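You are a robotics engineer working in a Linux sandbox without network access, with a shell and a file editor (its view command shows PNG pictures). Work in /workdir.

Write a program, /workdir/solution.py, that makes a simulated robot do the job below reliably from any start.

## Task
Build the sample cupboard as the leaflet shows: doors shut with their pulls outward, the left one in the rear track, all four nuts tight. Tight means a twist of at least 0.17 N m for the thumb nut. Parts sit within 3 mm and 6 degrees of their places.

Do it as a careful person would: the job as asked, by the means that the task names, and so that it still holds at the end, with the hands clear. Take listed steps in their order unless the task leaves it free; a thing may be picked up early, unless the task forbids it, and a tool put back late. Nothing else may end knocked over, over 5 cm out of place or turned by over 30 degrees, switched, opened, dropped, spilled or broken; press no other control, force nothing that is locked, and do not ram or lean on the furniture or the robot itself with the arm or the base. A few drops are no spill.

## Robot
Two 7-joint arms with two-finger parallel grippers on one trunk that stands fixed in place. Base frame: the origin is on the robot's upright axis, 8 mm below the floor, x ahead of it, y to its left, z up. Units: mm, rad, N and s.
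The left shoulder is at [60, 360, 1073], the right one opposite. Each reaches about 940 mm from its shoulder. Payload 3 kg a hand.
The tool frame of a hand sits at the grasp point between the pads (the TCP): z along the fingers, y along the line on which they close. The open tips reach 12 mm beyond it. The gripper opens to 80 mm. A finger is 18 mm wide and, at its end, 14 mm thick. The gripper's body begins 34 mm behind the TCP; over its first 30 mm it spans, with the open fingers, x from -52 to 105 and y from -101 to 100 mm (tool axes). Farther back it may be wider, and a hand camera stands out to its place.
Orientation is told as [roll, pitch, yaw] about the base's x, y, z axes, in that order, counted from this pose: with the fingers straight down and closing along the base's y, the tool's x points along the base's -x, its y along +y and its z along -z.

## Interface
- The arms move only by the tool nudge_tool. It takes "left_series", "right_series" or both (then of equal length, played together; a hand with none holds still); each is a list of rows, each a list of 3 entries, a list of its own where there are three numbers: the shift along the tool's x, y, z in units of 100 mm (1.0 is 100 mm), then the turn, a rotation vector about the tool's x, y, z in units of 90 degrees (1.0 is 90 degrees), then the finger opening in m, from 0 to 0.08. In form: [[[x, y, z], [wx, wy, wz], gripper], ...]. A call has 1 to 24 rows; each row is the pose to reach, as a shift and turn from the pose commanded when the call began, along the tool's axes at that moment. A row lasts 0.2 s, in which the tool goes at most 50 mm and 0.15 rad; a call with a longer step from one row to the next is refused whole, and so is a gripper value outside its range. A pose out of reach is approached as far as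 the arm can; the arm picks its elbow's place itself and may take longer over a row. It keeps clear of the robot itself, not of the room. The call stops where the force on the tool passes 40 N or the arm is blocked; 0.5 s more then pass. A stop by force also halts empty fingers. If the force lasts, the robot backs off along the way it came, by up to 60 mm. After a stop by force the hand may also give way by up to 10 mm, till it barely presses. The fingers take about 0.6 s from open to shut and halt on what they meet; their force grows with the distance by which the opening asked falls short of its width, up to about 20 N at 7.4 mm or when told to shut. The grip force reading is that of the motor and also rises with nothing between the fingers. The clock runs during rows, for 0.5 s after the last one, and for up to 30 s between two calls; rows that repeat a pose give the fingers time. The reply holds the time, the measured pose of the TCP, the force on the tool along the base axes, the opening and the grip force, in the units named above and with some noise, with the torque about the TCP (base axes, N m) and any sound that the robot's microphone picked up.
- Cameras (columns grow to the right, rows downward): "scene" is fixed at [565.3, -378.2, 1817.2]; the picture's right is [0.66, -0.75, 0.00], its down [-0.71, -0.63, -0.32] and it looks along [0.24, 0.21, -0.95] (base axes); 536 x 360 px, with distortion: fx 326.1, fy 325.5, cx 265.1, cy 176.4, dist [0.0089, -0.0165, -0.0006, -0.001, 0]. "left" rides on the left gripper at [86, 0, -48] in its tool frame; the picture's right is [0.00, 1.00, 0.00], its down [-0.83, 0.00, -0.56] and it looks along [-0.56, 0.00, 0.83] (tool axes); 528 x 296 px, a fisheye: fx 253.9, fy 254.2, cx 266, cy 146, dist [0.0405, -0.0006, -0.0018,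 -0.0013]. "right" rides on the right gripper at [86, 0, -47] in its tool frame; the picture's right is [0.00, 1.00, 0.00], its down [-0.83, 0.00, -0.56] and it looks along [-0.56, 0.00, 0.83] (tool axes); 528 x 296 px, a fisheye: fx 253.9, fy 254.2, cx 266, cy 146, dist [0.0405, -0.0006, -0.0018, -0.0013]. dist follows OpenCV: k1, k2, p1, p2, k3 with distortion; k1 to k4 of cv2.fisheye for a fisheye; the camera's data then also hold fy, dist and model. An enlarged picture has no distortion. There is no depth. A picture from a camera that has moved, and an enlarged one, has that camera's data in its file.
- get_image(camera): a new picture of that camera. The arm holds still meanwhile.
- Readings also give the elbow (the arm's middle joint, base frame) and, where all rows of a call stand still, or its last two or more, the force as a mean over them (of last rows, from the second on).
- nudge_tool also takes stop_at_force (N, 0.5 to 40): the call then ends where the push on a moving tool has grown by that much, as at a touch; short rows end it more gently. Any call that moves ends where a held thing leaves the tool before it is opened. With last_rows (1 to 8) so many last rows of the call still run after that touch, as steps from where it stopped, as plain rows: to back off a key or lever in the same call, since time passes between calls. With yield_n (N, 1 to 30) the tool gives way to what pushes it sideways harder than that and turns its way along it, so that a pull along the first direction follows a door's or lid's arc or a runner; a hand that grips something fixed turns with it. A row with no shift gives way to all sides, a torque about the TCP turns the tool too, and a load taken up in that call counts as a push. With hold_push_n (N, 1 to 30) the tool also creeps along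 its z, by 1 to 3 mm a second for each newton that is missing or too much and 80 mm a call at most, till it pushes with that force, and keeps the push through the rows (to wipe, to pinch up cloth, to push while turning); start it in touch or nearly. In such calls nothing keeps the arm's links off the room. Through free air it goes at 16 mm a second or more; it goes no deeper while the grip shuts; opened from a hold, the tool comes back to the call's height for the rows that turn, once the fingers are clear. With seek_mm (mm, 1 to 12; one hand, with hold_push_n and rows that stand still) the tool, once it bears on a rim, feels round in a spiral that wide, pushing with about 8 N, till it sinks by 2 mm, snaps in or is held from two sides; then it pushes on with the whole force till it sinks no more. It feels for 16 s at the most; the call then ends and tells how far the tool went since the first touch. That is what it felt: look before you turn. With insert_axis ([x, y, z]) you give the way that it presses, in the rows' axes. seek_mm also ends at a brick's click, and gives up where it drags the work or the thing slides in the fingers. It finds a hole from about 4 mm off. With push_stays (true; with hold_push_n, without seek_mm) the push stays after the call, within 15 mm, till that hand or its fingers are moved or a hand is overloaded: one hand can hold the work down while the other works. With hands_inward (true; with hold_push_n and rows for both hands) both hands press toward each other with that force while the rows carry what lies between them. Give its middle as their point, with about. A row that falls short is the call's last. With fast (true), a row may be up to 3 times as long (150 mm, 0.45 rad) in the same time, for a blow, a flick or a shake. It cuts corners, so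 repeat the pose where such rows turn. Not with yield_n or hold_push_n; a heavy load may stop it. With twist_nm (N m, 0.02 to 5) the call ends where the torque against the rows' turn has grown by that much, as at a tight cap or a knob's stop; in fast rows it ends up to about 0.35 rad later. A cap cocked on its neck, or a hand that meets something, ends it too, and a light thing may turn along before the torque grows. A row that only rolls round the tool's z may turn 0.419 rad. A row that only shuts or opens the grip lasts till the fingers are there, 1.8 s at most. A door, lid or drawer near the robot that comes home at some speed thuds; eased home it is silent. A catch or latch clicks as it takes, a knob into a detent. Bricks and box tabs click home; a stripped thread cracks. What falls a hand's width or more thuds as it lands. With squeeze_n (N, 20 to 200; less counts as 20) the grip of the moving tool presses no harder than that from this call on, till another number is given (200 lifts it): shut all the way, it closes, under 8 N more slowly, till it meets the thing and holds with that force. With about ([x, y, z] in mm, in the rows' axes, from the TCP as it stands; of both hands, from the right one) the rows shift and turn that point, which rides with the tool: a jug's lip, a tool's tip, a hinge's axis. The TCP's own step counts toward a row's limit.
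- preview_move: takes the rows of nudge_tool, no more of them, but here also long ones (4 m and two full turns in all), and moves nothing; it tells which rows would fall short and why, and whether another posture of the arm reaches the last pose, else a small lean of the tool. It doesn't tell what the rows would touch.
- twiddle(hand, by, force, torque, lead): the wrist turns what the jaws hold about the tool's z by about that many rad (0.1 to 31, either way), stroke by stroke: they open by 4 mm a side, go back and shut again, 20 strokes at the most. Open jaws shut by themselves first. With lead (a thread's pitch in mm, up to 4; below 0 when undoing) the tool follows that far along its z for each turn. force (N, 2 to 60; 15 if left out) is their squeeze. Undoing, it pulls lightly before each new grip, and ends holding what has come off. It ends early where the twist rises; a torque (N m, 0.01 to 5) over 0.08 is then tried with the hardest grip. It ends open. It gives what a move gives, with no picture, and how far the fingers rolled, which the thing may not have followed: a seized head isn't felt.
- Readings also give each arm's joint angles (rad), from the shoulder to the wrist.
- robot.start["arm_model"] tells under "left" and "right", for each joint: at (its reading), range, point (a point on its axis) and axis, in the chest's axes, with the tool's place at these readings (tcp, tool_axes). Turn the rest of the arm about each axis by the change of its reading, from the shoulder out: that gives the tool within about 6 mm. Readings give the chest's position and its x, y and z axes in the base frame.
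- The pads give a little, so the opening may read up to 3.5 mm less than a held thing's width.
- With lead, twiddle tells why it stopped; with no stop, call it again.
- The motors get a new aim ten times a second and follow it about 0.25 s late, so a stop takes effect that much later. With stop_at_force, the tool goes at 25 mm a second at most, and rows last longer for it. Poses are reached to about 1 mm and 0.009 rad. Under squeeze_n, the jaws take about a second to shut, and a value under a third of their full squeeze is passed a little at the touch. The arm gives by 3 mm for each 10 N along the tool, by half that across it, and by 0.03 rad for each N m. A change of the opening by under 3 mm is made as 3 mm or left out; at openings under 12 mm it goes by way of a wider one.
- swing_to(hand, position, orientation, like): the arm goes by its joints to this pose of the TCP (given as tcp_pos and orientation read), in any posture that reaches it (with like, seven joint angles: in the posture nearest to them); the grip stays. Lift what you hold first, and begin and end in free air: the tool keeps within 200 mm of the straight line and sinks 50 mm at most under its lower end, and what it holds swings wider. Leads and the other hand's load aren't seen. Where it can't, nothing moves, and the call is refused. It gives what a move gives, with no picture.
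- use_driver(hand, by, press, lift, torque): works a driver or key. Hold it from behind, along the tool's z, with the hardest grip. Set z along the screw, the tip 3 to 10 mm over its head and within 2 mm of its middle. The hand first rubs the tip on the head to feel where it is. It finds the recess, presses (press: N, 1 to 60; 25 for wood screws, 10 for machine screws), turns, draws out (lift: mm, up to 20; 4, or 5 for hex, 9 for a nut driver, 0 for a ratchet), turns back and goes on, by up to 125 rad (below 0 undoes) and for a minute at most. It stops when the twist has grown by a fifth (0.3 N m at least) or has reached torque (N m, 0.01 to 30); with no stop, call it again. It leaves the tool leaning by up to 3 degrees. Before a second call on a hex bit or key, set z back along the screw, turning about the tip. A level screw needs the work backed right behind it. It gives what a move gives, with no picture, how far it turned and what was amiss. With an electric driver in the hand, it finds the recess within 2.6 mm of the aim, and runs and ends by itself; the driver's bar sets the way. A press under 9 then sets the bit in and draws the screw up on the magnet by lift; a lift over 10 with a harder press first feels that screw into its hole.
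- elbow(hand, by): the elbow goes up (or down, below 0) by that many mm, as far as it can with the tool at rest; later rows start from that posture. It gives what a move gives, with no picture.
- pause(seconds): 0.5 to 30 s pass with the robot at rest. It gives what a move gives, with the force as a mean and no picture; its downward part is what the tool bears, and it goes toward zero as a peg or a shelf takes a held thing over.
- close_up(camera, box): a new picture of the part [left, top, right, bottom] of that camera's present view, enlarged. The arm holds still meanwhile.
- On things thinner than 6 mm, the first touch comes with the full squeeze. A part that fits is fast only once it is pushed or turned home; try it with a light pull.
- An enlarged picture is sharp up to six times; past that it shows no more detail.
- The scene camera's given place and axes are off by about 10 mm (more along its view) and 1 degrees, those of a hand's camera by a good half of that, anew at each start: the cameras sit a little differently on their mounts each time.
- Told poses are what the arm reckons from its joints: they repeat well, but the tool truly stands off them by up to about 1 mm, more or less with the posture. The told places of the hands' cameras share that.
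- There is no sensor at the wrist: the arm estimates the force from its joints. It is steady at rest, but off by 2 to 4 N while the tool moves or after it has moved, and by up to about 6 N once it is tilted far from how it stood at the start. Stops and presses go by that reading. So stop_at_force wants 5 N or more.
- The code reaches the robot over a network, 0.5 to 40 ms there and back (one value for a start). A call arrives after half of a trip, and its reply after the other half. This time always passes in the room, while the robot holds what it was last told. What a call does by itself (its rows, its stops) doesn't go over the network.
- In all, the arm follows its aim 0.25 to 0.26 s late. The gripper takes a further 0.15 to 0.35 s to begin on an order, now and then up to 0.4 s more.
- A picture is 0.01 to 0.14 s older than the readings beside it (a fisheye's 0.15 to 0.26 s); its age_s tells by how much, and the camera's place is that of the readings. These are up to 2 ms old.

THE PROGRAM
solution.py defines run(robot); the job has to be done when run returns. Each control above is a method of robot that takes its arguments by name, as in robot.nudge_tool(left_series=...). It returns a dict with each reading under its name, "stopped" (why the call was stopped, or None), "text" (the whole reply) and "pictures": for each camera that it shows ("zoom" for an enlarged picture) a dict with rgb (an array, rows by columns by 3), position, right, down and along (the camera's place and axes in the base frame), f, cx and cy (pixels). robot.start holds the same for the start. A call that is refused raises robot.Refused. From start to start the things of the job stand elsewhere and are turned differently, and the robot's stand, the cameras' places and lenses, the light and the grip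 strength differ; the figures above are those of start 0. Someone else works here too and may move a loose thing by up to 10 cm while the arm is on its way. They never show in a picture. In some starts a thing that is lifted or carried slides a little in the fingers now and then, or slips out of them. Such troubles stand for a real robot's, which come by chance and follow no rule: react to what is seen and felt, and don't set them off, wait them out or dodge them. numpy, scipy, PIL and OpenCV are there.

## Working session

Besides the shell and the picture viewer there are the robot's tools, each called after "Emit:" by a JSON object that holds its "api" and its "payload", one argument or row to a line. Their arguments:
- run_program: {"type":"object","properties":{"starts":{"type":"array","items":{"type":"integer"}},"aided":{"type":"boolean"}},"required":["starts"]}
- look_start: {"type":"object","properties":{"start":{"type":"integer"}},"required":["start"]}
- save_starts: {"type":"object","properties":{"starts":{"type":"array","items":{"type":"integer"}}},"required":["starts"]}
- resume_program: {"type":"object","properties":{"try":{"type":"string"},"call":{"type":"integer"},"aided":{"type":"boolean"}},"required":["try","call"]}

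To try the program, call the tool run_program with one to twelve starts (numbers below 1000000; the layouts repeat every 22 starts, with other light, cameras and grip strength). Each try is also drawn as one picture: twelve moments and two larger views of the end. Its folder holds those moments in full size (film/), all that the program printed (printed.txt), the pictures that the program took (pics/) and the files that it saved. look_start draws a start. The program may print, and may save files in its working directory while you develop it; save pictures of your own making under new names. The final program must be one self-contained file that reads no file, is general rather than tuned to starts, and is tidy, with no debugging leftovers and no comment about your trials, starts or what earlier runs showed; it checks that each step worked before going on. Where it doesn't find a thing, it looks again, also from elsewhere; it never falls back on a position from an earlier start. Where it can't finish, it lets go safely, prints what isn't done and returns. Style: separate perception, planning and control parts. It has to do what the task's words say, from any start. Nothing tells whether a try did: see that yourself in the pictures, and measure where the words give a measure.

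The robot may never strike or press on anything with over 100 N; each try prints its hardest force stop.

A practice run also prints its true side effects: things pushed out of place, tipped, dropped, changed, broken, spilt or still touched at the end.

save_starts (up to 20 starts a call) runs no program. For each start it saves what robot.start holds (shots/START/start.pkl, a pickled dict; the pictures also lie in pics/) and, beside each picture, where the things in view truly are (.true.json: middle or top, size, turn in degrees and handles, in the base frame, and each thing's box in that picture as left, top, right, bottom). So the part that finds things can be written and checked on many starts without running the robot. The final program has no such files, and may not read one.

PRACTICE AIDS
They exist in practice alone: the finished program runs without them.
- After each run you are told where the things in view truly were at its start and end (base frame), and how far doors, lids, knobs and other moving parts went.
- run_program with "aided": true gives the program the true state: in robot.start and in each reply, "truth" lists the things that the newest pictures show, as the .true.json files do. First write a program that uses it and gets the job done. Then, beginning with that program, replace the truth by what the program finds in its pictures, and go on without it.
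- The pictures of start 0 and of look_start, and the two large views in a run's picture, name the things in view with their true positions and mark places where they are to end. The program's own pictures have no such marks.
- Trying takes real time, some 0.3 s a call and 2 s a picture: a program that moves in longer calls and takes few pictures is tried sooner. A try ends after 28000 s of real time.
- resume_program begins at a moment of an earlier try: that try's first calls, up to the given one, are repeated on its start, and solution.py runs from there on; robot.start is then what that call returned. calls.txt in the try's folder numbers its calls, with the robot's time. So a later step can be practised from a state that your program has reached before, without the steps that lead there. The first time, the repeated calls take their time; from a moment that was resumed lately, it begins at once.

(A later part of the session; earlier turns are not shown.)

```bash
cd /workdir && cat src/60_job.py && cat src/56_fitter.py
```

```text
# ======================================================================
# The job
# ======================================================================

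ATTEMPTS = 8


class Job:
    """Builds the cupboard in the leaflet's order."""

    def __init__(self, link, scene):
        self.scene, self.arms = scene, link.arms
        self.mover = Mover(link, scene)
        self.scout = Scout(self.mover)
        self.fitter = Fitter(self.scout)
        self.workplace = None   # where the base stood when room was made round it
        self.worker = None      # the arm that has fitted the last part
        self.entered = []       # the seats in which a part has been seen
        self.done = []          # the seats that are filled and checked

    def put_aside(self, part, seats, workplace):
        """Stands a part where it is out of the way and can be taken in its turn; tells whether that could be done."""
        for _ in range(4):
            transfer = plan_parking(self.arms, part, seats, workplace, self.scene)
            if not transfer:
                break
            dbg("aside", ps(part.pose), ps(transfer.goal))  #DBG
            self.fitter.shift(transfer)
            if not is_fallen(part):
                return True
        return False

    def make_room(self):
        """Draws the bare base to where both arms reach it, and moves the parts that it would shut in."""
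        scene, movable = self.scene, self.scene.spare(NUT)
        workplace = plan_workplace(self.arms, scene, movable)
        while nut := next((nut for nut in movable if is_in_the_way(nut, scene.base, workplace)
                           or not can_wait(self.arms, nut, NUT_SEATS, workplace, scene)), None):
            movable.remove(nut)
            if not self.put_aside(nut, NUT_SEATS, workplace):
                workplace = plan_workplace(self.arms, scene, movable)
        dbg("workplace", ps(scene.base.pose), ps(workplace))  #DBG
        transfer = plan_dragging(self.arms, scene, workplace)
        if transfer and distance(scene.base.pose, workplace)[0] > 10:
            self.scout.check_places(transfer.arm, scene.spare(NUT))
            self.fitter.draw_base(transfer)
        for seats in ([SHELF_SEAT], NUT_SEATS):
            for part in scene.spare(seats[0].shape):
                if not can_wait(self.arms, part, seats, scene.base.pose, scene):
                    self.put_aside(part, seats, scene.base.pose)
        self.workplace = scene.base.pose

    def plan(self, seats, parts):
        """The seat that is hardest to fill, and the transfer to it; if need be, a part is set nearer first."""
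        scene = self.scene
        for part in [None, *parts]:
            if part is None or self.put_aside(part, seats, scene.base.pose):
                plans = plan_fittings(self.arms, seats, parts, scene.base.pose, scene.obstacles)
                if any(plans.values()):
                    return max((plan for plan in plans.items() if plan[1]), key=lambda plan: plan[1].cost)
        raise Trouble(f"no arm can bring the {seats[0].name} to its place")

    def fill(self, seats):
        """Puts a part into one of the seats; one that is astray in the cupboard goes first."""
        parts = self.scene.spare(seats[0].shape)
        seat, transfer = self.plan(seats, list(filter(self.scene.is_over_base, parts)) or parts)
        dbg("==", seat.name)  #DBG
        if seat.shape is TOP and not self.scene.is_over_base(transfer.part):
            self.scout.check_facing(transfer.arm, transfer.part)
            seat, transfer = self.plan(seats, parts)
        self.worker = transfer.arm
        self.fitter.insert(transfer, seat)

    def check(self, seat):
        """Looks whether the part that was put into a seat sits right; if not, it counts as loose again."""
        part = self.scene.fitted[seat]
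        play = THREAD + 1 if part.shape is NUT else 0.0
        found = self.scout.inspect(self.worker, part, play)
        if found is None:
            self.scene.unfit(seat, part.pose)
            raise Missing(part, "isn't in the cupboard")
        if not is_in_place(part, found, play):
            self.scene.unfit(seat, found)
            raise Trouble(f"the {seat.name} doesn't sit right")
        self.entered.append(seat)

    def finish(self, seat):
        """Checks the part that was put into a seat, and tightens it if it is a nut."""
        arm, part = self.worker, self.scene.fitted[seat]
        if seat not in self.entered:
            self.check(seat)
        if part.shape is NUT:
            self.fitter.tighten(arm, part)
            if not is_in_place(part, self.scout.inspect(arm, part)):
                raise Trouble(f"the {seat.name} isn't down on the top")
        self.done.append(seat)

    def advance(self, seats):
        """Gets one more of a step's seats done, going on from where an earlier attempt ended."""
        scene = self.scene
        if not scene.fitted and (self.workplace is None or distance(self.workplace, scene.base.pose)[0] > 20):
            self.make_room()
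        if len(scene.fitted) == len(self.done):
            self.fill(seats)
        self.finish(*without(scene.fitted, *self.done))

    def persist(self, seats):
        """Advances; after trouble it gets the hands clear, looks for what is missing and tries again."""
        trouble = None
        for _ in range(ATTEMPTS):
            try:
                for arm in self.arms if trouble else ():
                    self.fitter.free(arm)
                if isinstance(trouble, Missing):
                    self.scout.search(trouble.part)
                return self.advance(seats)
            except Trouble as latest:
                dbg("TROUBLE", latest, where(latest))  #DBG
                trouble = latest
        raise trouble

    def build(self):
        for step in STEPS:
            while seats := without(step, *self.done):
                keep("job", job=self)  #DBG
                self.persist(seats)

    def withdraw(self):
        """Puts back what is held and takes the arms away."""
        for action, arm in itertools.product((self.fitter.free, self.mover.park), self.arms):
            with suppress(Trouble):
                action(arm)


def run(robot):
    link, job = Link(robot), None
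    try:
        scene, looks = first_look(link)
        job = Job(link, scene)
        job.scout.survey(looks)
        job.build()
        print("The cupboard is built.")
    except Trouble as trouble:
        left = [seat.name for step in STEPS for seat in step if not job or seat not in job.done]
        print(f"Stopped, as {trouble}. Not done: {', '.join(left)}.")
    if job:
        job.withdraw()
# ======================================================================
# Handling the parts
# ======================================================================

TOUCH = 6.0             # the push that counts as a touch
DRAG = 12.0             # the push that a part may need to slide
SEARCH_RADII = (0.8, 1.4, 2.0)      # how far round its aim a part feels for its seat, attempt by attempt
TWISTS = (0.3, 0.3, 0.21)           # asked of a nut for each THREAD of turning; the last is for fingers that slip on it
PITCH = 1.0
NUT_GRIP = 16.0         # the TCP's height over the top at which the pads hold a nut all the way down
STROKE = 2.8            # how far the hand turns one way while it screws


class Fitter:
    """Takes parts up, sets them down and puts them into their seats."""

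    def __init__(self, scout):
        self.scout, self.mover, self.link, self.scene = scout, scout.mover, scout.link, scout.scene

    def grasp(self, transfer):
        arm, part, handling = transfer.arm, transfer.part, HANDLING[transfer.part.shape]
        dbg("take", part.shape.name, arm.side, round(transfer.cost, 2), ps(transfer.pick @ FINGERS_DOWN), round((transfer.grasp @ at(z=PAD_MIDDLE))[2, 3] - handling.levels[0]))  #DBG
        arm.opening = handling.opening
        self.mover.go_over(arm, transfer.approach(LOOKOUT), 0, [transfer.approach(0), raised(transfer.goal @ transfer.grasp, 150)])
        self.scout.measure(part, arm.look(part.corners))
        if not (arm.move(transfer.approach(45), 15) and arm.move(transfer.approach(0), 5, stop_at_force=DRAG)):
            raise Trouble(f"the fingers met something over the {part.shape.name}")
        arm.set_fingers(0)
        dbg("  gripped", arm.gap, arm.force)  #DBG
        if not -4 < arm.gap - handling.thickness < 5:
            raise Missing(part, "isn't between the fingers")
        arm.part, arm.hold = part, inverse(transfer.grasp)
        arm.origin = min((part.pose @ flip for flip in flips_of(part.shape)), key=lambda frame: distance(frame, arm.aim @ arm.hold)[1])

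    def straighten(self, arm, lean):
        """Takes the lean out of a hand that holds a far panel, which draws the rack a little nearer."""
        angle = np.clip(lean, *span(2 * RACK_PLAY / WRIST_TO_TCP))
        if abs(angle) > 0.01:
            goal = arm.aim @ at(z=-WRIST_TO_TCP) @ pose(turn=(angle, 0, 0)) @ at(z=WRIST_TO_TCP)
            goal = raised(goal, (arm.aim - goal)[2, 3])
            self.scene.note(arm.part, placed(arm.part.pose, (goal @ arm.hold)[:3, 3]))
            arm.origin = arm.part.pose
            arm.move(goal, 4, stop_at_force=2 * DRAG)

    def take(self, transfer):
        arm, lift = transfer.arm, HANDLING[transfer.part.shape].lift
        self.grasp(transfer)
        if transfer.part.shape is not SHELF:
            self.straighten(arm, transfer.lean)
        if not arm.move(raised(arm.aim, lift), 5, stop_at_force=2 * DRAG):
            raise Trouble(f"the {arm.part.shape.name} doesn't come free")
        dbg("  lifted", arm.gap, arm.force)  #DBG
        self.mover.rise(arm)

    def let_go(self, arm, part, place):
        """Leaves the part at that pose."""
        arm.part, part.pose = None, place
        arm.set_fingers(HANDLING[part.shape].thickness + 14)
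        self.mover.rise(arm, 30)

    def set_down(self, arm, place):
        """Sets the held part on the table, or back into its slot or on its peg."""
        socket = HANDLING[arm.part.shape].socket
        self.mover.go_over(arm, place @ inverse(arm.hold), socket + SAG)
        if socket:
            self.enter(arm, place, socket, SEARCH_RADII[1])
        self.sink(arm, place, pushes=[DRAG])
        self.let_go(arm, arm.part, place)

    def shift(self, transfer):
        """Takes a part to another spot, where it settles."""
        self.take(transfer)
        self.set_down(transfer.arm, transfer.goal)
        transfer.part.pose = transfer.outcome.pose

    def free(self, arm):
        """Gets a hand empty and clear of all things, from wherever it is."""
        if not arm.part:
            arm.set_fingers(arm.opening or min(WIDE_OPEN, arm.gap + 14))
        self.mover.rise(arm)
        if arm.part:
            self.set_down(arm, arm.origin)

    def draw_base(self, transfer):
        arm, base = transfer.arm, transfer.part
        self.grasp(transfer)
        arm.follow(between(arm.aim, raised(transfer.goal @ transfer.grasp, 1), 5, 0.02), stop_at_force=2 * DRAG)
        self.let_go(arm, base, at(*base.pose[:2, 3], self.scene.table, yaw_of(base.pose)))

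    def present(self, transfer, seat):
        """Brings the held part over its seat and measures it there; gives the pose in which it goes down."""
        def nearest():
            place = self.scene.place_of(seat) @ at(seat.slide)
            if not seat.shape.symmetry:
                return place @ at(yaw=yaw_of(inverse(place) @ arm.part.pose))
            return min((place @ at(yaw=yaw) for yaw in even_turns(seat.shape.symmetry)),
                       key=lambda turned: distance(turned, arm.part.pose)[1])

        arm = transfer.arm
        self.mover.go(arm, *[raised(transfer.goal, seat.hover + extra) @ inverse(arm.hold) for extra in (4, 16)])
        self.scout.sight(arm, seat, [raised(nearest(), height) @ inverse(arm.hold) for height in (0, seat.hover / 2)])
        return nearest()

    def align(self, arm, goal):
        """Brings the held part's foot to a pose, as near as the arm's steps allow; tells whether the way was free."""
        if not arm.move(goal @ inverse(arm.hold), 5, stop_at_force=DRAG):
            return False
        for _ in range(3):
            lag = (arm.exact_tool() - arm.aim)[:2, 3]
            miss = (goal - arm.part.pose)[:2, 3]
            dbg("  align", miss, lag)  #DBG
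            if np.linalg.norm(miss) < 0.55:
                break
            arm.move(at(*(miss + lag.clip(-0.2, 0.2))) @ arm.aim)
        return True

    def enter(self, arm, place, mouth, radius):
        """Feels the part's foot into a close fit that begins mouth mm over its place; tells whether it went in."""
        angles = np.pi / 4 * np.array([0, 4, 2, 6, 1, 5, 3, 7])
        for shift in [(0, 0), *radius * np.c_[np.sin(angles), np.cos(angles)]]:
            if not self.align(arm, raised(place @ at(*shift), mouth + 3)):
                return False
            start = arm.aim
            arm.move(raised(start, -9), 1.0, stop_at_force=TOUCH)
            dbg("  enter", np.round(shift, 1), round((arm.part.pose - place)[2, 3] - mouth, 1), arm.force)  #DBG
            if (arm.part.pose - place)[2, 3] < mouth - 2.5:
                return True
            arm.move(start, 3)
        return False

    def sink(self, arm, place, drop=0.0, pushes=(DRAG, 2 * DRAG)):
        """Lowers the part till it stands, or is drop mm over its place; tells whether it got there."""
        def height():
            return (arm.part.pose - place)[2, 3] - drop

        for push in pushes:
            arm.move(raised(arm.aim, (0 if drop else 2.5) - height()), 4, stop_at_force=push)
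            if not drop:
                arm.move(raised(arm.aim, -4.5), 1.0, stop_at_force=push / 2)
            dbg("  sunk", round(height(), 1), arm.force, arm.moment)  #DBG
            if height() < 2:
                return True
        return False

    def lower(self, arm, seat, place, radius):
        """Takes the held part down into its seat; tells whether it got there."""
        part = arm.part
        if part.shape is POST and not self.enter(arm, place, ROD_TIP - FLOOR, 2 * radius):
            return False
        arm.move(placed(place, np.r_[place[:2, 3], part.pose[2, 3]]) @ inverse(arm.hold), 5)
        if not (self.enter(arm, place, seat.depth, radius) and self.sink(arm, place, seat.drop)):
            return False
        if seat.slide:
            arm.move(raised(arm.aim, 2.5))
            arm.move(at(*(place @ at(-seat.slide) - part.pose)[:2, 3]) @ arm.aim, 1.0, stop_at_force=TOUCH)
        return True

    def insert(self, transfer, seat):
        """Takes a part to its seat. One that slips out over it may well have fallen into place."""
        arm, part, place = transfer.arm, transfer.part, transfer.goal @ at(seat.slide, 0, -seat.drop)
        self.take(transfer)
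        try:
            for radius in SEARCH_RADII:
                place = self.present(transfer, seat)
                if self.lower(arm, seat, place, radius):
                    break
                dbg("TROUBLE lower")  #DBG
                self.mover.rise(arm)
            else:
                raise Trouble(f"the {seat.name} doesn't go in")
        except Slipped:
            if np.linalg.norm((part.pose - place)[:2, 3]) > 15:
                raise
        self.scene.fit(seat, part)
        self.let_go(arm, part, place @ at(-seat.slide))

    def reach_nut(self, arm, nut):
        """Brings the open fingers round a nut on its rod, at the start of a stroke; gives the stroke's poses."""
        arm.opening = HANDLING[NUT].opening
        space, grips = self.mover.space(arm, ()), [nut.pose @ at(0, 0, NUT_GRIP, yaw) @ FINGERS_DOWN for yaw in even_turns(12)]
        grip = min(grips, key=lambda frame: space.strain(frame, 1.0) + distance(frame, arm.aim)[1])
        stroke = space.stroke(grip, STROKE)
        self.mover.go_over(arm, stroke[0], 30, stroke[::4])
        if not arm.move(stroke[0], 5, stop_at_force=DRAG):
            raise Trouble("the fingers met something over a nut")
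        return stroke[:arm.set_elbow(stroke[1:]) + 1]

    def screw(self, arm, start, room, twist):
        """Turns a nut through one stroke, slowly once it resists; tells whether it then held against the twist twice."""
        arm.set_fingers(0)
        if abs(arm.gap - HANDLING[NUT].thickness) > 4:
            raise Trouble("a nut isn't between the fingers")
        step, turned, holds = STROKE_STEP, 0.0, 0
        while holds < 2:
            angles = np.arange(turned + step, room, step)
            if arm.follow([start @ at(z=PITCH * angle / (2 * np.pi), yaw=angle) for angle in angles], twist_nm=twist):
                return False
            before, turned = turned, yaw_of(inverse(start) @ arm.aim)
            dbg("  twist", twist, round(turned, 2), nut_truth(arm))  #DBG
            step, holds = STROKE_STEP / 4, holds + 1 if turned - before < 0.08 else 0
        return True

    def tighten(self, arm, nut):
        """Screws a nut down its rod till it is tight."""
        start, *stroke = self.reach_nut(arm, nut)
        room = STROKE_STEP * (len(stroke) + 0.5)
        for twist in np.repeat(TWISTS, round(0.7 * THREAD / PITCH * 2 * np.pi / max(room, 1.0))):
            if self.screw(arm, start, room, float(twist)):
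                return self.let_go(arm, nut, nut.pose)
            arm.wind_back(start, HANDLING[NUT].thickness + 10)
        raise Trouble("a nut doesn't get tight")
```

```bash
cd /workdir && cat src/40_plan.py
```

```text
# ======================================================================
# Planning: reach and free ways
# ======================================================================

FULL_STRETCH = 715.0    # shoulder to wrist, a little short of the straight arm
TRAVEL_GAP = 10.0       # kept to the things on the way
WALL_GAP = 170.0        # planned between the elbow's middle and the wall
ELBOW_PLAY = 120.0      # how far the elbow may stray from its planned place on the way
ARM_GAP = 25.0          # kept between the arms
STROKE_STEP = 0.14
DETOURS = ((450, 200, -20), (400, 50, 40), (480, 320, -60), (330, 150, 80))     # ahead of, inside and above the shoulder


def hand_bodies(tool, gap):
    return [Body(shape, tool) for shape in (fingers(round(gap)), PALM, CAMERA)]


class Posture:
    """How an arm stands to hold its tool at a pose: elbow up, but leaning away from a near wall."""

    def __init__(self, arm, tool):
        self.arm, self.tool = arm, tool
        upper, lower = np.hypot(UPPER_ARM_LENGTH, ELBOW_OFFSET), np.hypot(FOREARM_LENGTH, ELBOW_OFFSET)
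        axis = tool[:3, 2]
        flange = tool[:3, 3] - WRIST_TO_TCP * axis
        self.forearm = unit(flange - arm.shoulder)
        for _ in range(3):
            self.outward = unit(self.forearm - (self.forearm @ axis) * axis)
            self.wrist = flange - WRIST_OFFSET * self.outward
            self.stretch = np.linalg.norm(self.wrist - arm.shoulder)
            ahead = (self.wrist - arm.shoulder) / self.stretch
            above = unit(UP - ahead[2] * ahead)
            to_elbow = min(upper, (upper ** 2 - lower ** 2 + self.stretch ** 2) / (2 * self.stretch))
            rise = np.sqrt(max(0.0, upper ** 2 - to_elbow ** 2))
            aside = np.cross(above, ahead)
            lack = WALL_GAP - arm.wall_gap(arm.shoulder + to_elbow * ahead + rise * above)
            swivel = np.clip(lack / max(1.0, rise * aside @ arm.wall[:3, 1]), 0, 0.7)
            above = np.cos(swivel) * above - np.sin(swivel) * aside
            dip = np.arctan2(rise, self.stretch - to_elbow) + np.arctan(ELBOW_OFFSET / FOREARM_LENGTH)
            self.forearm = np.cos(dip) * ahead - np.sin(dip) * above
        climb = np.arctan2(rise, to_elbow) + np.arctan(ELBOW_OFFSET / UPPER_ARM_LENGTH)
        self.upper_arm = np.cos(climb) * ahead + np.sin(climb) * above
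        self.elbow = arm.shoulder + to_elbow * ahead + rise * above
        self.bend = np.arctan2(self.forearm @ self.outward, self.forearm @ axis)
        self.roll = wrap(np.arctan2(self.outward @ tool[:3, 1], -self.outward @ tool[:3, 0]) - np.mean(arm.roll_range))
        self.spare_roll = np.ptp(arm.roll_range) / 2 - abs(self.roll)
        # Below zero, the posture comes too near the shoulder, the wall or the end of a joint.
        self.spare = min((self.stretch - 265) / 100, (self.stretch * ahead[0] - 110) / 100, (FULL_STRETCH - self.stretch) / 30,
                         self.bend - 0.25, self.spare_roll - 0.2, (arm.wall_gap(self.elbow) - WALL_GAP + 20) / 100)
        self.effort = (max(0.0, self.stretch - 670) / 40) ** 2 + max(0.0, 0.7 - self.spare_roll) + max(0.0, 0.6 - self.bend)

    def bodies(self, gap):
        """The hand first, the upper arm last."""
        forearm = along(self.wrist, self.forearm, self.arm.sign * np.cross(self.tool[:3, 2], self.outward))
        upper_arm = along(self.arm.shoulder, self.upper_arm, unit(np.cross(self.upper_arm, UP)))
        return hand_bodies(self.tool, gap) + [Body(WRIST, forearm @ pose(turn=(np.pi / 2, 0, 0))),
                                              Body(FOREARM, forearm), Body(UPPER_ARM, upper_arm)]


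def plan_swivel(arm, rows):
    """Joint angles to swivel through before the rows, and for how many of them the elbow then keeps near its plan."""
    planned, now = [Posture(arm, row).elbow for row in rows], arm.chain.forward(arm.joints)[1]
    play = max(ELBOW_PLAY, np.linalg.norm(now - Posture(arm, arm.aim).elbow) + 20)
    least = min(ELBOW_SIZE, arm.wall_gap(now) - 1)

    def course(start):
        joints, stray = start, 0.0
        for count, (row, wanted) in enumerate(zip(rows, planned)):
            joints, elbow = arm.chain.reach(joints, row)
            stray = np.linalg.norm(elbow - wanted)
            if stray > play or arm.wall_gap(elbow) < least or not arm.chain.allows(joints):
                return 1000 * (len(rows) - count) + stray, count
        return stray + max(0.0, WALL_GAP - arm.wall_gap(elbow)) + 45 * (start is not arm.joints), len(rows)

    options = [(*course(arm.joints), [])]
    for sign in SIGNS if options[0][0] > 55 else ():
        swivel = []
        for joints, elbow in arm.chain.swivels(arm.joints, sign):
            if arm.wall_gap(elbow) < least or not arm.chain.allows(joints):
                break
            swivel = [*swivel, joints]
            options.append((*course(joints), swivel))
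    _, count, swivel = min(options, key=lambda option: option[0] + 3 * len(option[2]))
    return swivel, count


class Space:
    """Where an arm can go with its fingers so far open and a load, given in the tool's frame."""

    def __init__(self, arm, obstacles, gap, load=None, other_arm=(), arm_gap=ARM_GAP):
        self.arm, self.gap, self.load, self.arm_gap = arm, gap, load, arm_gap
        self.obstacles = Solids(obstacles)
        self.other_arm = Solids(other_arm) if other_arm else None
        self.spare = 0.0

    def _bodies(self, posture):
        loads = [Body(self.load.shape, raised(posture.tool, -sag) @ self.load.pose) for sag in (0, SAG) if self.load]
        return loads + posture.bodies(self.gap)

    def admitting(self, tool):
        """Widens the limits, if need be, so that the arm may leave this pose."""
        posture = Posture(self.arm, tool)
        self.spare = min(0.0, posture.spare - 0.05)
        if self.other_arm:
            self.arm_gap = min(self.arm_gap, Solids(self._bodies(posture)).clearance(self.other_arm, 99) - 8)
        return self

    def strain(self, tool, margin=TRAVEL_GAP):
        """The posture's effort; infinite where it is out of reach or comes nearer to a thing than margin."""
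        posture = Posture(self.arm, tool)
        if posture.spare < self.spare:
            return np.inf
        bodies = self._bodies(posture)
        if Solids(bodies[:-1]).clearance(self.obstacles, margin) < margin:
            return np.inf
        if self.other_arm and Solids(bodies).clearance(self.other_arm, self.arm_gap) < self.arm_gap:
            return np.inf
        return posture.effort

    def clear_above(self, tool, least=0.0):
        """The lowest pose, straight above tool by least or more, from which the arm can travel."""
        for height in least + np.arange(0.0, 200.0, 12.0):
            if self.strain(raised(tool, height), TRAVEL_GAP + 1) < np.inf:
                return raised(tool, height)
        return None

    def _leg(self, start, end):
        """Close poses on the straight way, turning the way round that the wrist allows; None if blocked."""
        if max(distance(start, end)) < 1e-6:
            return []
        if self.strain(end) == np.inf:
            return None
        leg = between(start, end, 22, 0.07)
        rolls = [Posture(self.arm, frame).roll for frame in [start, *leg[::6], end]]
        extra = 2 * np.pi * np.round((np.unwrap(rolls)[-1] - rolls[-1]) / (2 * np.pi))
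        if extra:
            leg = [spun(stepped(start, step_between(start, end) * share), extra * share)
                   for share in np.linspace(0, 1, 81)[1:]]
        free = all(self.strain(frame) < np.inf for first in (3, 1, 2, 0) for frame in leg[first::4])
        return leg if free else None

    def _stops(self, start, end):
        """Stops for ways up, across and down, the shortest ways first."""
        def over(frame, height, pull):
            inward = unit((self.arm.shoulder - frame[:3, 3])[:2]) * pull
            near = Posture(self.arm, frame).stretch < 600
            return at(*(0 * inward if near else inward), height - frame[2, 3]) @ frame

        low, high = sorted((start[2, 3], end[2, 3]))
        arcs = [(high + rise, pull) for rise, pull in sorted(itertools.product((0, 45, 90, 140, 200), (0, 30, 70)), key=sum)]
        for height, pull in arcs:
            up, down = over(start, height, pull), over(end, height, pull)
            for turning_place in ([], [placed(up, down[:3, 3])], [placed(down, up[:3, 3])]):
                yield [up, *turning_place, down]
        for rise, pull in itertools.product((0, 70, 140, 210), (0, 50)):
            up, down = (over(frame, max(frame[2, 3], low + rise), pull) for frame in (start, end))
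            for spot in DETOURS:
                hub = self.arm.before_shoulder(*spot)[:3, 3]
                yield [up, placed(up, hub), placed(down, hub), down]

    def stroke(self, tool, angle):
        """Close poses on a free turn about the tool's axis, by angle if there is room, in the sense that tightens."""
        def free(sign):
            turned = (tool @ at(yaw=sign * STROKE_STEP * k) for k in range(1, 40))
            return list(itertools.takewhile(lambda frame: self.strain(frame, 1.0) < np.inf, turned))

        frames, count = [*free(-1)[::-1], tool, *free(1)], round(angle / STROKE_STEP) + 1
        first = max(0, len(frames) - count) // 2
        return frames[first:first + count]

    def route(self, start, end):
        """A free way as a list of close poses; None if there is none."""
        known = {}
        for stops in self._stops(start, end) if self.strain(end) < np.inf else ():
            frames = []
            for here, there in zip([start, *stops], [*stops, end]):
                key = here.tobytes() + there.tobytes()
                if key not in known:
                    known[key] = self._leg(here, there)
                if known[key] is None:
                    break
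                frames += known[key]
            else:
                return frames
        return None


# ======================================================================
# Planning: grasps
# ======================================================================

TILTS = (0.0, 0.15, -0.15, 0.3, -0.3, 0.45, -0.45, 0.6, -0.6)
STEEP_TILTS = (*TILTS, 0.8, -0.8, 1.0, -1.0, 1.2, -1.2)
LEANS = tuple(sorted(np.linspace(-0.44, 0.44, 23), key=abs))
LOOKOUT = 55.0          # how far over a grasp the hand takes its last look


@dataclass
class Handling:
    """How a kind of part is taken.

    spots are where the pads' middle may go and levels how high, best first; at a pinch
    the pads go anywhere within leeway of the middle. yaws tell how the hand may be turned there.
    tilts are about the line on which the fingers close and stay in the grasp. leans are across
    it: they only add reach, and the part takes them on as it comes free after lift mm.
    socket is how deep it comes set in a slot or on a peg.
    """
    thickness: float
    opening: float
    spots: list
    levels: tuple
    lift: float
    yaws: tuple = (0.0, np.pi)
    tilts: tuple = TILTS
    leans: tuple = (0.0,)
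    socket: float = 0.0
    leeway: float = 0.0


def panel_handling(shape, offsets):
    return Handling(8, 34, [(x, 0) for x in offsets], shape.height - np.array([26, 18, 8]), 34,
                    leans=LEANS, socket=21, leeway=shape.high[0] - 12)


HANDLING = {
    BASE: Handling(14, 36, [(0, 0)], (FLOOR + 12.5,), 0, (np.pi / 2, -np.pi / 2), TILTS[:3]),
    POST: Handling(26, 46, [(0, 0)], (POST_HEIGHT - 16, POST_HEIGHT - 8), 45, even_turns(4), STEEP_TILTS, socket=25),
    BACK: panel_handling(BACK, (0, 30, -30)),
    SIDE: panel_handling(SIDE, (0, 15, -15)),
    DIVIDER: panel_handling(DIVIDER, (10, -10, 20, -20, 28, -28)),
    DOOR: panel_handling(DOOR, (0, 20, -20)),
    SHELF: Handling(5, 24, [(x, 36.5 * s) for x in (0, 20, -20, 45, -45, 70, -70) for s in SIGNS], (18, 22), 40,
                    tilts=TILTS[:3], leans=LEANS, leeway=90),
    TOP: Handling(14, 44, [(0, 0)], (35, 39), 30, leeway=24),
    NUT: Handling(24, 42, [(0, 0)], (9.5, 11.5, 13.5), 30, even_turns(32)),
}
# How a fallen nut is tipped: the hand's turn on it, and its tilt as it takes the nut and as it leaves it.
TIPPINGS = ((0, 0.8, -0.4), (np.pi, -0.4, 0.8))


@dataclass
class Transfer:
    """How an arm takes a part to a goal.

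    grasp and pick are the tool's poses on the part, as held and as taken with a lean.
    A part that isn't set down level is left at the pose poise over its place.
    """
    arm: object
    grasp: np.ndarray
    cost: float
    part: Body = None
    pick: np.ndarray = None
    goal: np.ndarray = None
    lean: float = 0.0
    poise: np.ndarray = field(default_factory=at)

    def approach(self, length):
        """The tool's pose so far short of the pick, on the steepest way on which the fingers straddle the part."""
        pick = self.part.pose @ self.pick
        closing = (pick @ pose(turn=(-self.lean, 0, 0)))[:3, 1]
        return at(*length * unit(UP - closing[2] * closing)) @ pick

    @property
    def outcome(self):
        """The part as it will have settled."""
        return Body(self.part.shape, self.goal @ inverse(self.poise) @ rest_of(self.poise))


def tool_on(spot, level, yaw, tilt):
    """The tool's pose with the pads' middle at that spot and level."""
    return at(*spot, level, yaw) @ pose(turn=(0, tilt, 0)) @ FINGERS_DOWN @ at(z=-PAD_MIDDLE)


@cache
def grasps_of(shape, spots, tilts):
    """(grasp, cost) for each way to hold a shape with the palm clear of it."""
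    handling, found = HANDLING[shape], []
    for (rank, spot), level, yaw, tilt in itertools.product(enumerate(spots), handling.levels, handling.yaws, tilts):
        grasp = tool_on(spot, level, yaw, tilt)
        if clearance(hand_bodies(grasp, 0)[1:], [Body(shape, at())]) > 4:
            found.append((grasp, 0.1 * rank + 0.06 * (level - handling.levels[0]) + 0.5 * abs(tilt) + 3 * tilt ** 2))
    return found


def footings_of(nut):
    """A nut's footing, seen from the nut; one that rests on a face has it any way round."""
    rest = rest_of(nut.pose)
    return [inverse(rest) @ at(yaw=yaw) for yaw in even_turns(1 if rest is NUT_RESTS[1] else 17)]


def tippings(arms, nut):
    """The ways to tip a fallen nut so far that it settles a quarter turn nearer to upright."""
    for arm, foot, (yaw, before, after) in itertools.product(arms, footings_of(nut), TIPPINGS):
        grasp = foot @ tool_on((0, 0), 14, yaw, before)
        yield Transfer(arm, grasp, 0.0, poise=tool_on((0, 0), 15, yaw, after) @ inverse(grasp))


def extractions(arms, part):
    """The unusual ways to get a part out of a tight corner as it is, with the pads' edge if need be."""
    handling = HANDLING[part.shape]
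    if part.shape is NUT:
        for arm, foot, offset, yaw, tilt in itertools.product(arms, footings_of(part), (0, 6, -6), (0, np.pi),
                                                              (0, 0.2, -0.2, 0.4, -0.4)):
            yield Transfer(arm, foot @ tool_on((offset, 0), 14, yaw, tilt), 0.1 * abs(offset) + abs(tilt),
< truncated lines 305-307 >
...ling.leeway / 3 * np.array([0, 1, -1, 2, -2, 3, -3]), {y for _, y in handling.spots}))
        for arm, grasp, lean in itertools.product(arms, grasps_of(part.shape, spots, STEEP_TILTS),
                                                  TILTS[:7] if part.shape is SHELF else (0.0,)):
            yield Transfer(arm, *grasp, lean=lean)


def cheapest_first(transfers):
    return sorted(transfers, key=lambda transfer: transfer.cost)


class Site:
    """How the arms can take up and set down a kind of part among some obstacles."""

    def __init__(self, arms, shape, obstacles):
        self.shape, self.handling, self.obstacles = shape, HANDLING[shape], obstacles
        self.spaces = {arm: Space(arm, obstacles, self.handling.opening) for arm in arms}
        self.known = {}

    def all_transfers(self, square=False):
        """Each usual grasp with each arm; square ones have no tilt."""
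        grasps = grasps_of(self.shape, tuple(self.handling.spots), (0.0,) if square else self.handling.tilts)
        return cheapest_first(Transfer(arm, *grasp) for grasp in grasps for arm in self.spaces)

    def effort(self, arm, way, height, margin):
        """What it takes to come from that height down a way, which gives the pose at each; infinite if it can't be done."""
        space, tool = self.spaces[arm], way(0)
        key = (arm, np.int32(np.round(100 * tool)).tobytes(), height)
            strain = 0.0
            for level in (0, height, 15, 35):
                strain = strain if strain == np.inf else max(strain, space.strain(way(level), margin))
            if strain < np.inf and space.clear_above(way(height)) is None:
                strain = np.inf
            if strain < np.inf:
                posture, crossing = Posture(arm, tool), max(0.0, -arm.sign * tool[1, 3]) / 250
                room = Solids(posture.bodies(0)[1:5]).clearance(space.obstacles, TRAVEL_GAP)
                strain += 0.02 * abs(posture.roll) + crossing ** 2 + 0.04 * (TRAVEL_GAP - room)
            self.known[key] = strain

    def taking(self, transfers, part):
        """Those of the transfers that can begin at this part, each with its own lean or the least that reaches."""
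        flips = [flip for flip in flips_of(self.shape) if self.shape is NUT or tilt_of(part.pose @ flip) < 2.3]
        for transfer, flip in itertools.product(transfers, flips):
            pads = flip @ transfer.grasp @ at(z=PAD_MIDDLE)
            starts = (replace(transfer, part=part, lean=lean, pick=pads @ pose(turn=(lean, 0, 0)) @ at(z=-PAD_MIDDLE))
                      for lean in ([transfer.lean] if transfer.lean else self.handling.leans))
            start = next((start for start in starts if Posture(start.arm, part.pose @ start.pick).spare > 0.1), None)
            if start and clearance(hand_bodies(start.pick, self.handling.opening), [Body(self.shape, at())], 1) >= 1:
                start.cost += self.effort(start.arm, start.approach, LOOKOUT, 2.0) + 5 * abs(start.lean)
                if start.cost < np.inf:
                    yield start

    def putting(self, transfers, place, hover):
        """Those of the transfers that can end at this place, however the part's symmetry lets it be turned."""
        for transfer in transfers:
            for goal in (place @ at(yaw=yaw) @ transfer.poise for yaw in even_turns(self.shape.symmetry or 8)):
                put = goal @ transfer.grasp
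                effort = self.effort(transfer.arm, partial(raised, put), hover, 1.0)
                if effort < np.inf and Posture(transfer.arm, raised(put, hover)).spare > 0.1:
                    yield replace(transfer, goal=goal, cost=transfer.cost + effort)

    def first_with_route(self, transfers, hover):
        """The cheapest of the transfers for which the laden arm has a free way, or None."""
        for transfer in cheapest_first(transfers)[:12]:
            laden = Space(transfer.arm, without(self.obstacles, transfer.part), self.handling.thickness,
                          Body(self.shape, inverse(transfer.grasp)))
            ends = [laden.clear_above(transfer.approach(0), self.handling.lift),
                    laden.clear_above(transfer.goal @ transfer.grasp, hover)]
            if all(end is not None for end in ends) and laden.route(*ends) is not None:
                return transfer
        return None


def seatings(site, seat, base):
    """The transfers that can end in a seat on a base at that pose, with no part chosen yet."""
    place = raised(base @ seat.pose, seat.drop)
    found = cheapest_first(site.putting(site.all_transfers(seat.shape is NUT), place, seat.hover - seat.drop))
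    return list({(transfer.arm, id(transfer.grasp)): transfer for transfer in found[::-1]}.values())[::-1]


def plan_fittings(arms, seats, parts, base, obstacles):
    """For each seat on a base at that pose, the easiest transfer of one of the parts, or None."""
    site = Site(arms, seats[0].shape, obstacles)
    sources = {part: Site(arms, part.shape, without(obstacles, part)) for part in parts if not is_fallen(part)}
    plans = {}
    for seat in seats:
        ends = seatings(site, seat, base)
        plans[seat] = site.first_with_route([transfer for part in sources for transfer in sources[part].taking(ends, part)],
                                            seat.hover - seat.drop)
    return plans


def plan_dragging(arms, scene, workplace):
    """The easiest way to draw the bare base to the workplace, or None."""
    site = Site(arms, BASE, without(scene.obstacles, scene.base))
    return next(iter(cheapest_first(site.putting(site.taking(site.all_transfers(), scene.base), workplace, 0))), None)


# ======================================================================
# Planning: where to look from
# ======================================================================

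STANDS = ((150, 190), (210, 190), (270, 210), (330, 240), (410, 270))    # a camera's distance and height


@dataclass(eq=False)
class Station:
    """A tool pose for looking at something from a bearing."""
    tool: np.ndarray
    bearing: float
    worth: float

    def worth_beside(self, others):
        """What it adds to the best match among other stations."""
        return self.worth * max(other.worth * (0.02 + abs(np.sin(self.bearing - other.bearing))) for other in others)


def plan_stations(space, probes, blockers, stands):
    """For each bearing, the best tool pose from which the camera sees some of each set of points."""
    camera, points = space.arm.camera, np.concatenate(probes)
    splits = np.cumsum([len(probe) for probe in probes])[:-1]
    middle = np.mean([(probe.min(0) + probe.max(0)) / 2 for probe in probes], axis=0)
    stations = []
    for bearing in even_turns(24):
        options = []
        for (reach, height), swivel, pitch in itertools.product(stands, (0, 0.45, -0.45), (0.3, 0)):
            tool = (at(*middle, yaw=bearing) @ at(-reach, 0, height, swivel) @ pose(turn=(0, -pitch, 0))
                    @ FINGERS_DOWN @ at(*-camera.mount[:3, 3]))
            if len(options) < 5 and space.strain(tool, 2 * TRAVEL_GAP) < 1:
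                shares = [seen.mean() for seen in np.split(camera.would_see(tool, points, blockers), splits)]
                options.append(Station(tool, bearing, np.prod(shares) ** (1 / len(shares)) / np.hypot(reach, height)))
        stations += sorted((option for option in options if option.worth > 0), key=lambda option: option.worth)[-1:]
    return stations


def probes_on(*bodies):
    """Some points on the bodies' edges."""
    points = np.concatenate([apply(body.pose, body.shape.edges_from(np.array([1e3, 0, 1e3]))[0]) for body in bodies])
    return points[np.random.default_rng(0).permutation(len(points))[:80]]


# ======================================================================
# Planning: room to work in
# ======================================================================

EASY_REACH = 740.0
EDGE_GAP = 8.0          # kept to the table's front edge
NUT_ROOM = 35.0         # what a tilted hand needs between a nut and the cupboard
CREEP = 6.0             # how far the cupboard may shift while it is worked on
RACK_PLAY = 40.0        # how far the rack may be drawn nearer to reach its last panel


def obstacles_at(seat, base, scene):
    """What will stand on the table, with the base at that pose, when it is the seat's turn."""
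    done = [other for step in itertools.takewhile(lambda step: seat not in step, STEPS) for other in step]
    return ([Body(BASE, base), *scene.fixtures, *scene.room] + [Body(other.shape, base @ other.pose) for other in done]
            + [part for part in scene.loose if all(part.shape is not other.shape for other in done)])


def overreach(arms, points):
    reach = np.array([np.linalg.norm((points - arm.shoulder)[:, :2], axis=1) for arm in arms])
    return ((reach - EASY_REACH).clip(0) / 60) ** 2


def swept(body, frame):
    return [Body(body.shape, between_frame) for between_frame in between(body.pose, frame, 25, 0.1)]


def is_in_the_way(nut, base, workplace):
    return clearance([nut], [Body(BASE, workplace)]) < NUT_ROOM or clearance([nut], swept(base, workplace)) < 6


def can_wait(arms, part, seats, workplace, scene):
    """Whether the part can go to one of the seats in its turn, even if the cupboard has crept towards it by then."""
    base = at(*CREEP * unit((part.middle - workplace[:3, 3])[:2])) @ workplace
    return scene.is_on_table(part) and any(plan_fittings(arms, seats, [part], base, obstacles_at(seats[0], base, scene)).values())


def plan_workplace(arms, scene, movable):
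    """Where to draw the bare base so that both arms reach it and the shelf; the movable nuts may make way."""
    base = scene.base
    others = without(scene.obstacles, base, *movable, *scene.room[:1])
    gaps = [min(NUT_ROOM, clearance([base], [other]) - 0.5) for other in others]

    shelf, = scene.spare(SHELF)
    room = 120 + 50 * np.sqrt(overreach(arms, shelf.middle[None] - (50, 0, 0)).min())

    def cost(frame):
        there = [Body(BASE, frame)]
        length, angle = distance(base.pose, frame)
        return (overreach(arms, apply(frame, np.c_[ROD_PLACES, np.zeros(4)])).sum()
                + ((room - clearance(there, [shelf], room)) / 25) ** 2
                + ((80 - clearance(there, without(scene.spare(NUT), *movable), 80)) / 20) ** 2
                + 0.3 * sum(clearance(there, [nut]) < NUT_ROOM for nut in movable) + 0.002 * length + angle)

    frames = []
    for aside, yaw in itertools.product(range(-100, 101, 20), (0, -0.07, 0.07, -0.15, 0.15)):
        frame = spun(at(*aside * scene.corner[:3, 1]) @ base.pose, yaw)
        spare = scene.edge_gap(Body(BASE, frame)) - EDGE_GAP
        frames += [at(*-ahead * scene.corner[:3, 0]) @ frame for ahead in np.linspace(min(0, spare), spare, 8)]
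    for frame in sorted(frames, key=cost):
        if (all(clearance([Body(BASE, frame)], [other]) >= gap for other, gap in zip(others, gaps))
                and clearance(swept(base, frame), others) >= min(6.0, *gaps) and plan_dragging(arms, scene, frame)):
            return frame
    return base.pose


def free_sockets(scene, part):
    """Where a panel may be left in the rack, or the top on its bearer: (pose, crampedness)."""
    carrier, = (body for body in scene.fixtures if body.shape is (BEARER if part.shape is TOP else RACK))
    slots = [at(x, y, RACK_FLOOR) for y in RACK_SLOTS for x in np.linspace(*span(2 * RACK.high[0] - part.shape.high[0]), 7)]
    for socket in [at(z=BEARER.height)] if part.shape is TOP else slots:
        gap = clearance([Body(part.shape, carrier.pose @ socket)], without(scene.things, part, carrier))
        if gap > 4:
            yield carrier.pose @ socket, 4 / gap


def free_spots(scene, part, workplace):
    """Where a part may be left clear of all things, and of the base on its way to the workplace: (pose, crampedness)."""
    if TOP_SEAT in scene.fitted:
        for spot in (scene.fitted[TOP_SEAT].pose @ at(100 * s, 0, 11) for s in SIGNS):
            if clearance([Body(part.shape, spot)], scene.loose) > 20:
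                yield spot, 0.0
    others = without(scene.obstacles, part, *scene.cupboard, scene.room[0])
    racks = [Body(RACK, rack.pose @ at(y=-RACK_PLAY)) for rack in others if rack.shape is RACK]
    neighbours = [(Solids([Body(BASE, workplace)]), 55, 130), (Solids(others + swept(scene.base, workplace)), 12, 35),
                  (Solids(racks), -RACK_PLAY / 4, 30), (Solids(scene.room[1:]), 40, 110)]    # least and wished gap
    aside = apply(inverse(scene.corner), scene.extent)[:, 1]
    for ahead, y, yaw in itertools.product(range(24, 420, 12), np.arange(aside.min() - 30, aside.max() + 30, 20),
                                           [0] if part.shape is NUT else (0, 0.25, -0.25, np.pi / 2)):
        there = Body(part.shape, at(*apply(scene.corner, (ahead, y, 0)), yaw=yaw_of(workplace) + yaw))
        solids, wants = Solids([there]), [max(0.0, (65 if is_fallen(part) else 25) - scene.edge_gap(there)) / 33]
        for neighbour, least, wish in neighbours:
            if max(wants) < 1:
                wants.append((wish - solids.clearance(neighbour, wish)) / (wish - least))
        if max(wants) < 1:
            yield there.pose, np.square(wants).sum()


def plan_parking(arms, part, seats, workplace, scene):
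    """A transfer to a free spot from where the part can go to one of the seats in its turn, or None."""
    def leads_on(transfer):
        return not is_fallen(transfer.outcome) or any(now.taking(tippings(arms, transfer.outcome), transfer.outcome))

    now = Site(arms, part.shape, without(scene.obstacles, part))
    later = Site(arms, part.shape, without(obstacles_at(seats[0], workplace, scene), part))
    starts = cheapest_first(now.taking(tippings(arms, part) if is_fallen(part) else now.all_transfers(), part))
    if not starts or part.shape in PANELS:
        starts = cheapest_first(now.taking(extractions(arms, part), part))
    ends = cheapest_first(end for seat in seats for end in seatings(later, seat, workplace))
    spots = []
    choice = free_sockets(scene, part) if part.shape in (TOP, *PANELS) else free_spots(scene, part, workplace)
    for spot, cramped in choice if starts and ends else ():
        beyond = overreach({start.arm for start in starts}, spot[None, :3, 3]).min()
        if beyond < 4:
            spots.append((cramped + beyond + distance(part.pose, spot)[0] / 1000, spot))
    for dearest, (_, spot) in itertools.product((1.0, np.inf), sorted(spots, key=lambda spot: spot[0])):
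        if any(end.cost < dearest for end in later.taking(ends, Body(part.shape, spot))):
            transfers = itertools.islice(filter(leads_on, now.putting(starts, spot, LOOKOUT)), 60)
            transfer = now.first_with_route([t for t in transfers if t.cost < starts[0].cost + dearest], LOOKOUT)
            if transfer:
                return transfer
    return None
```

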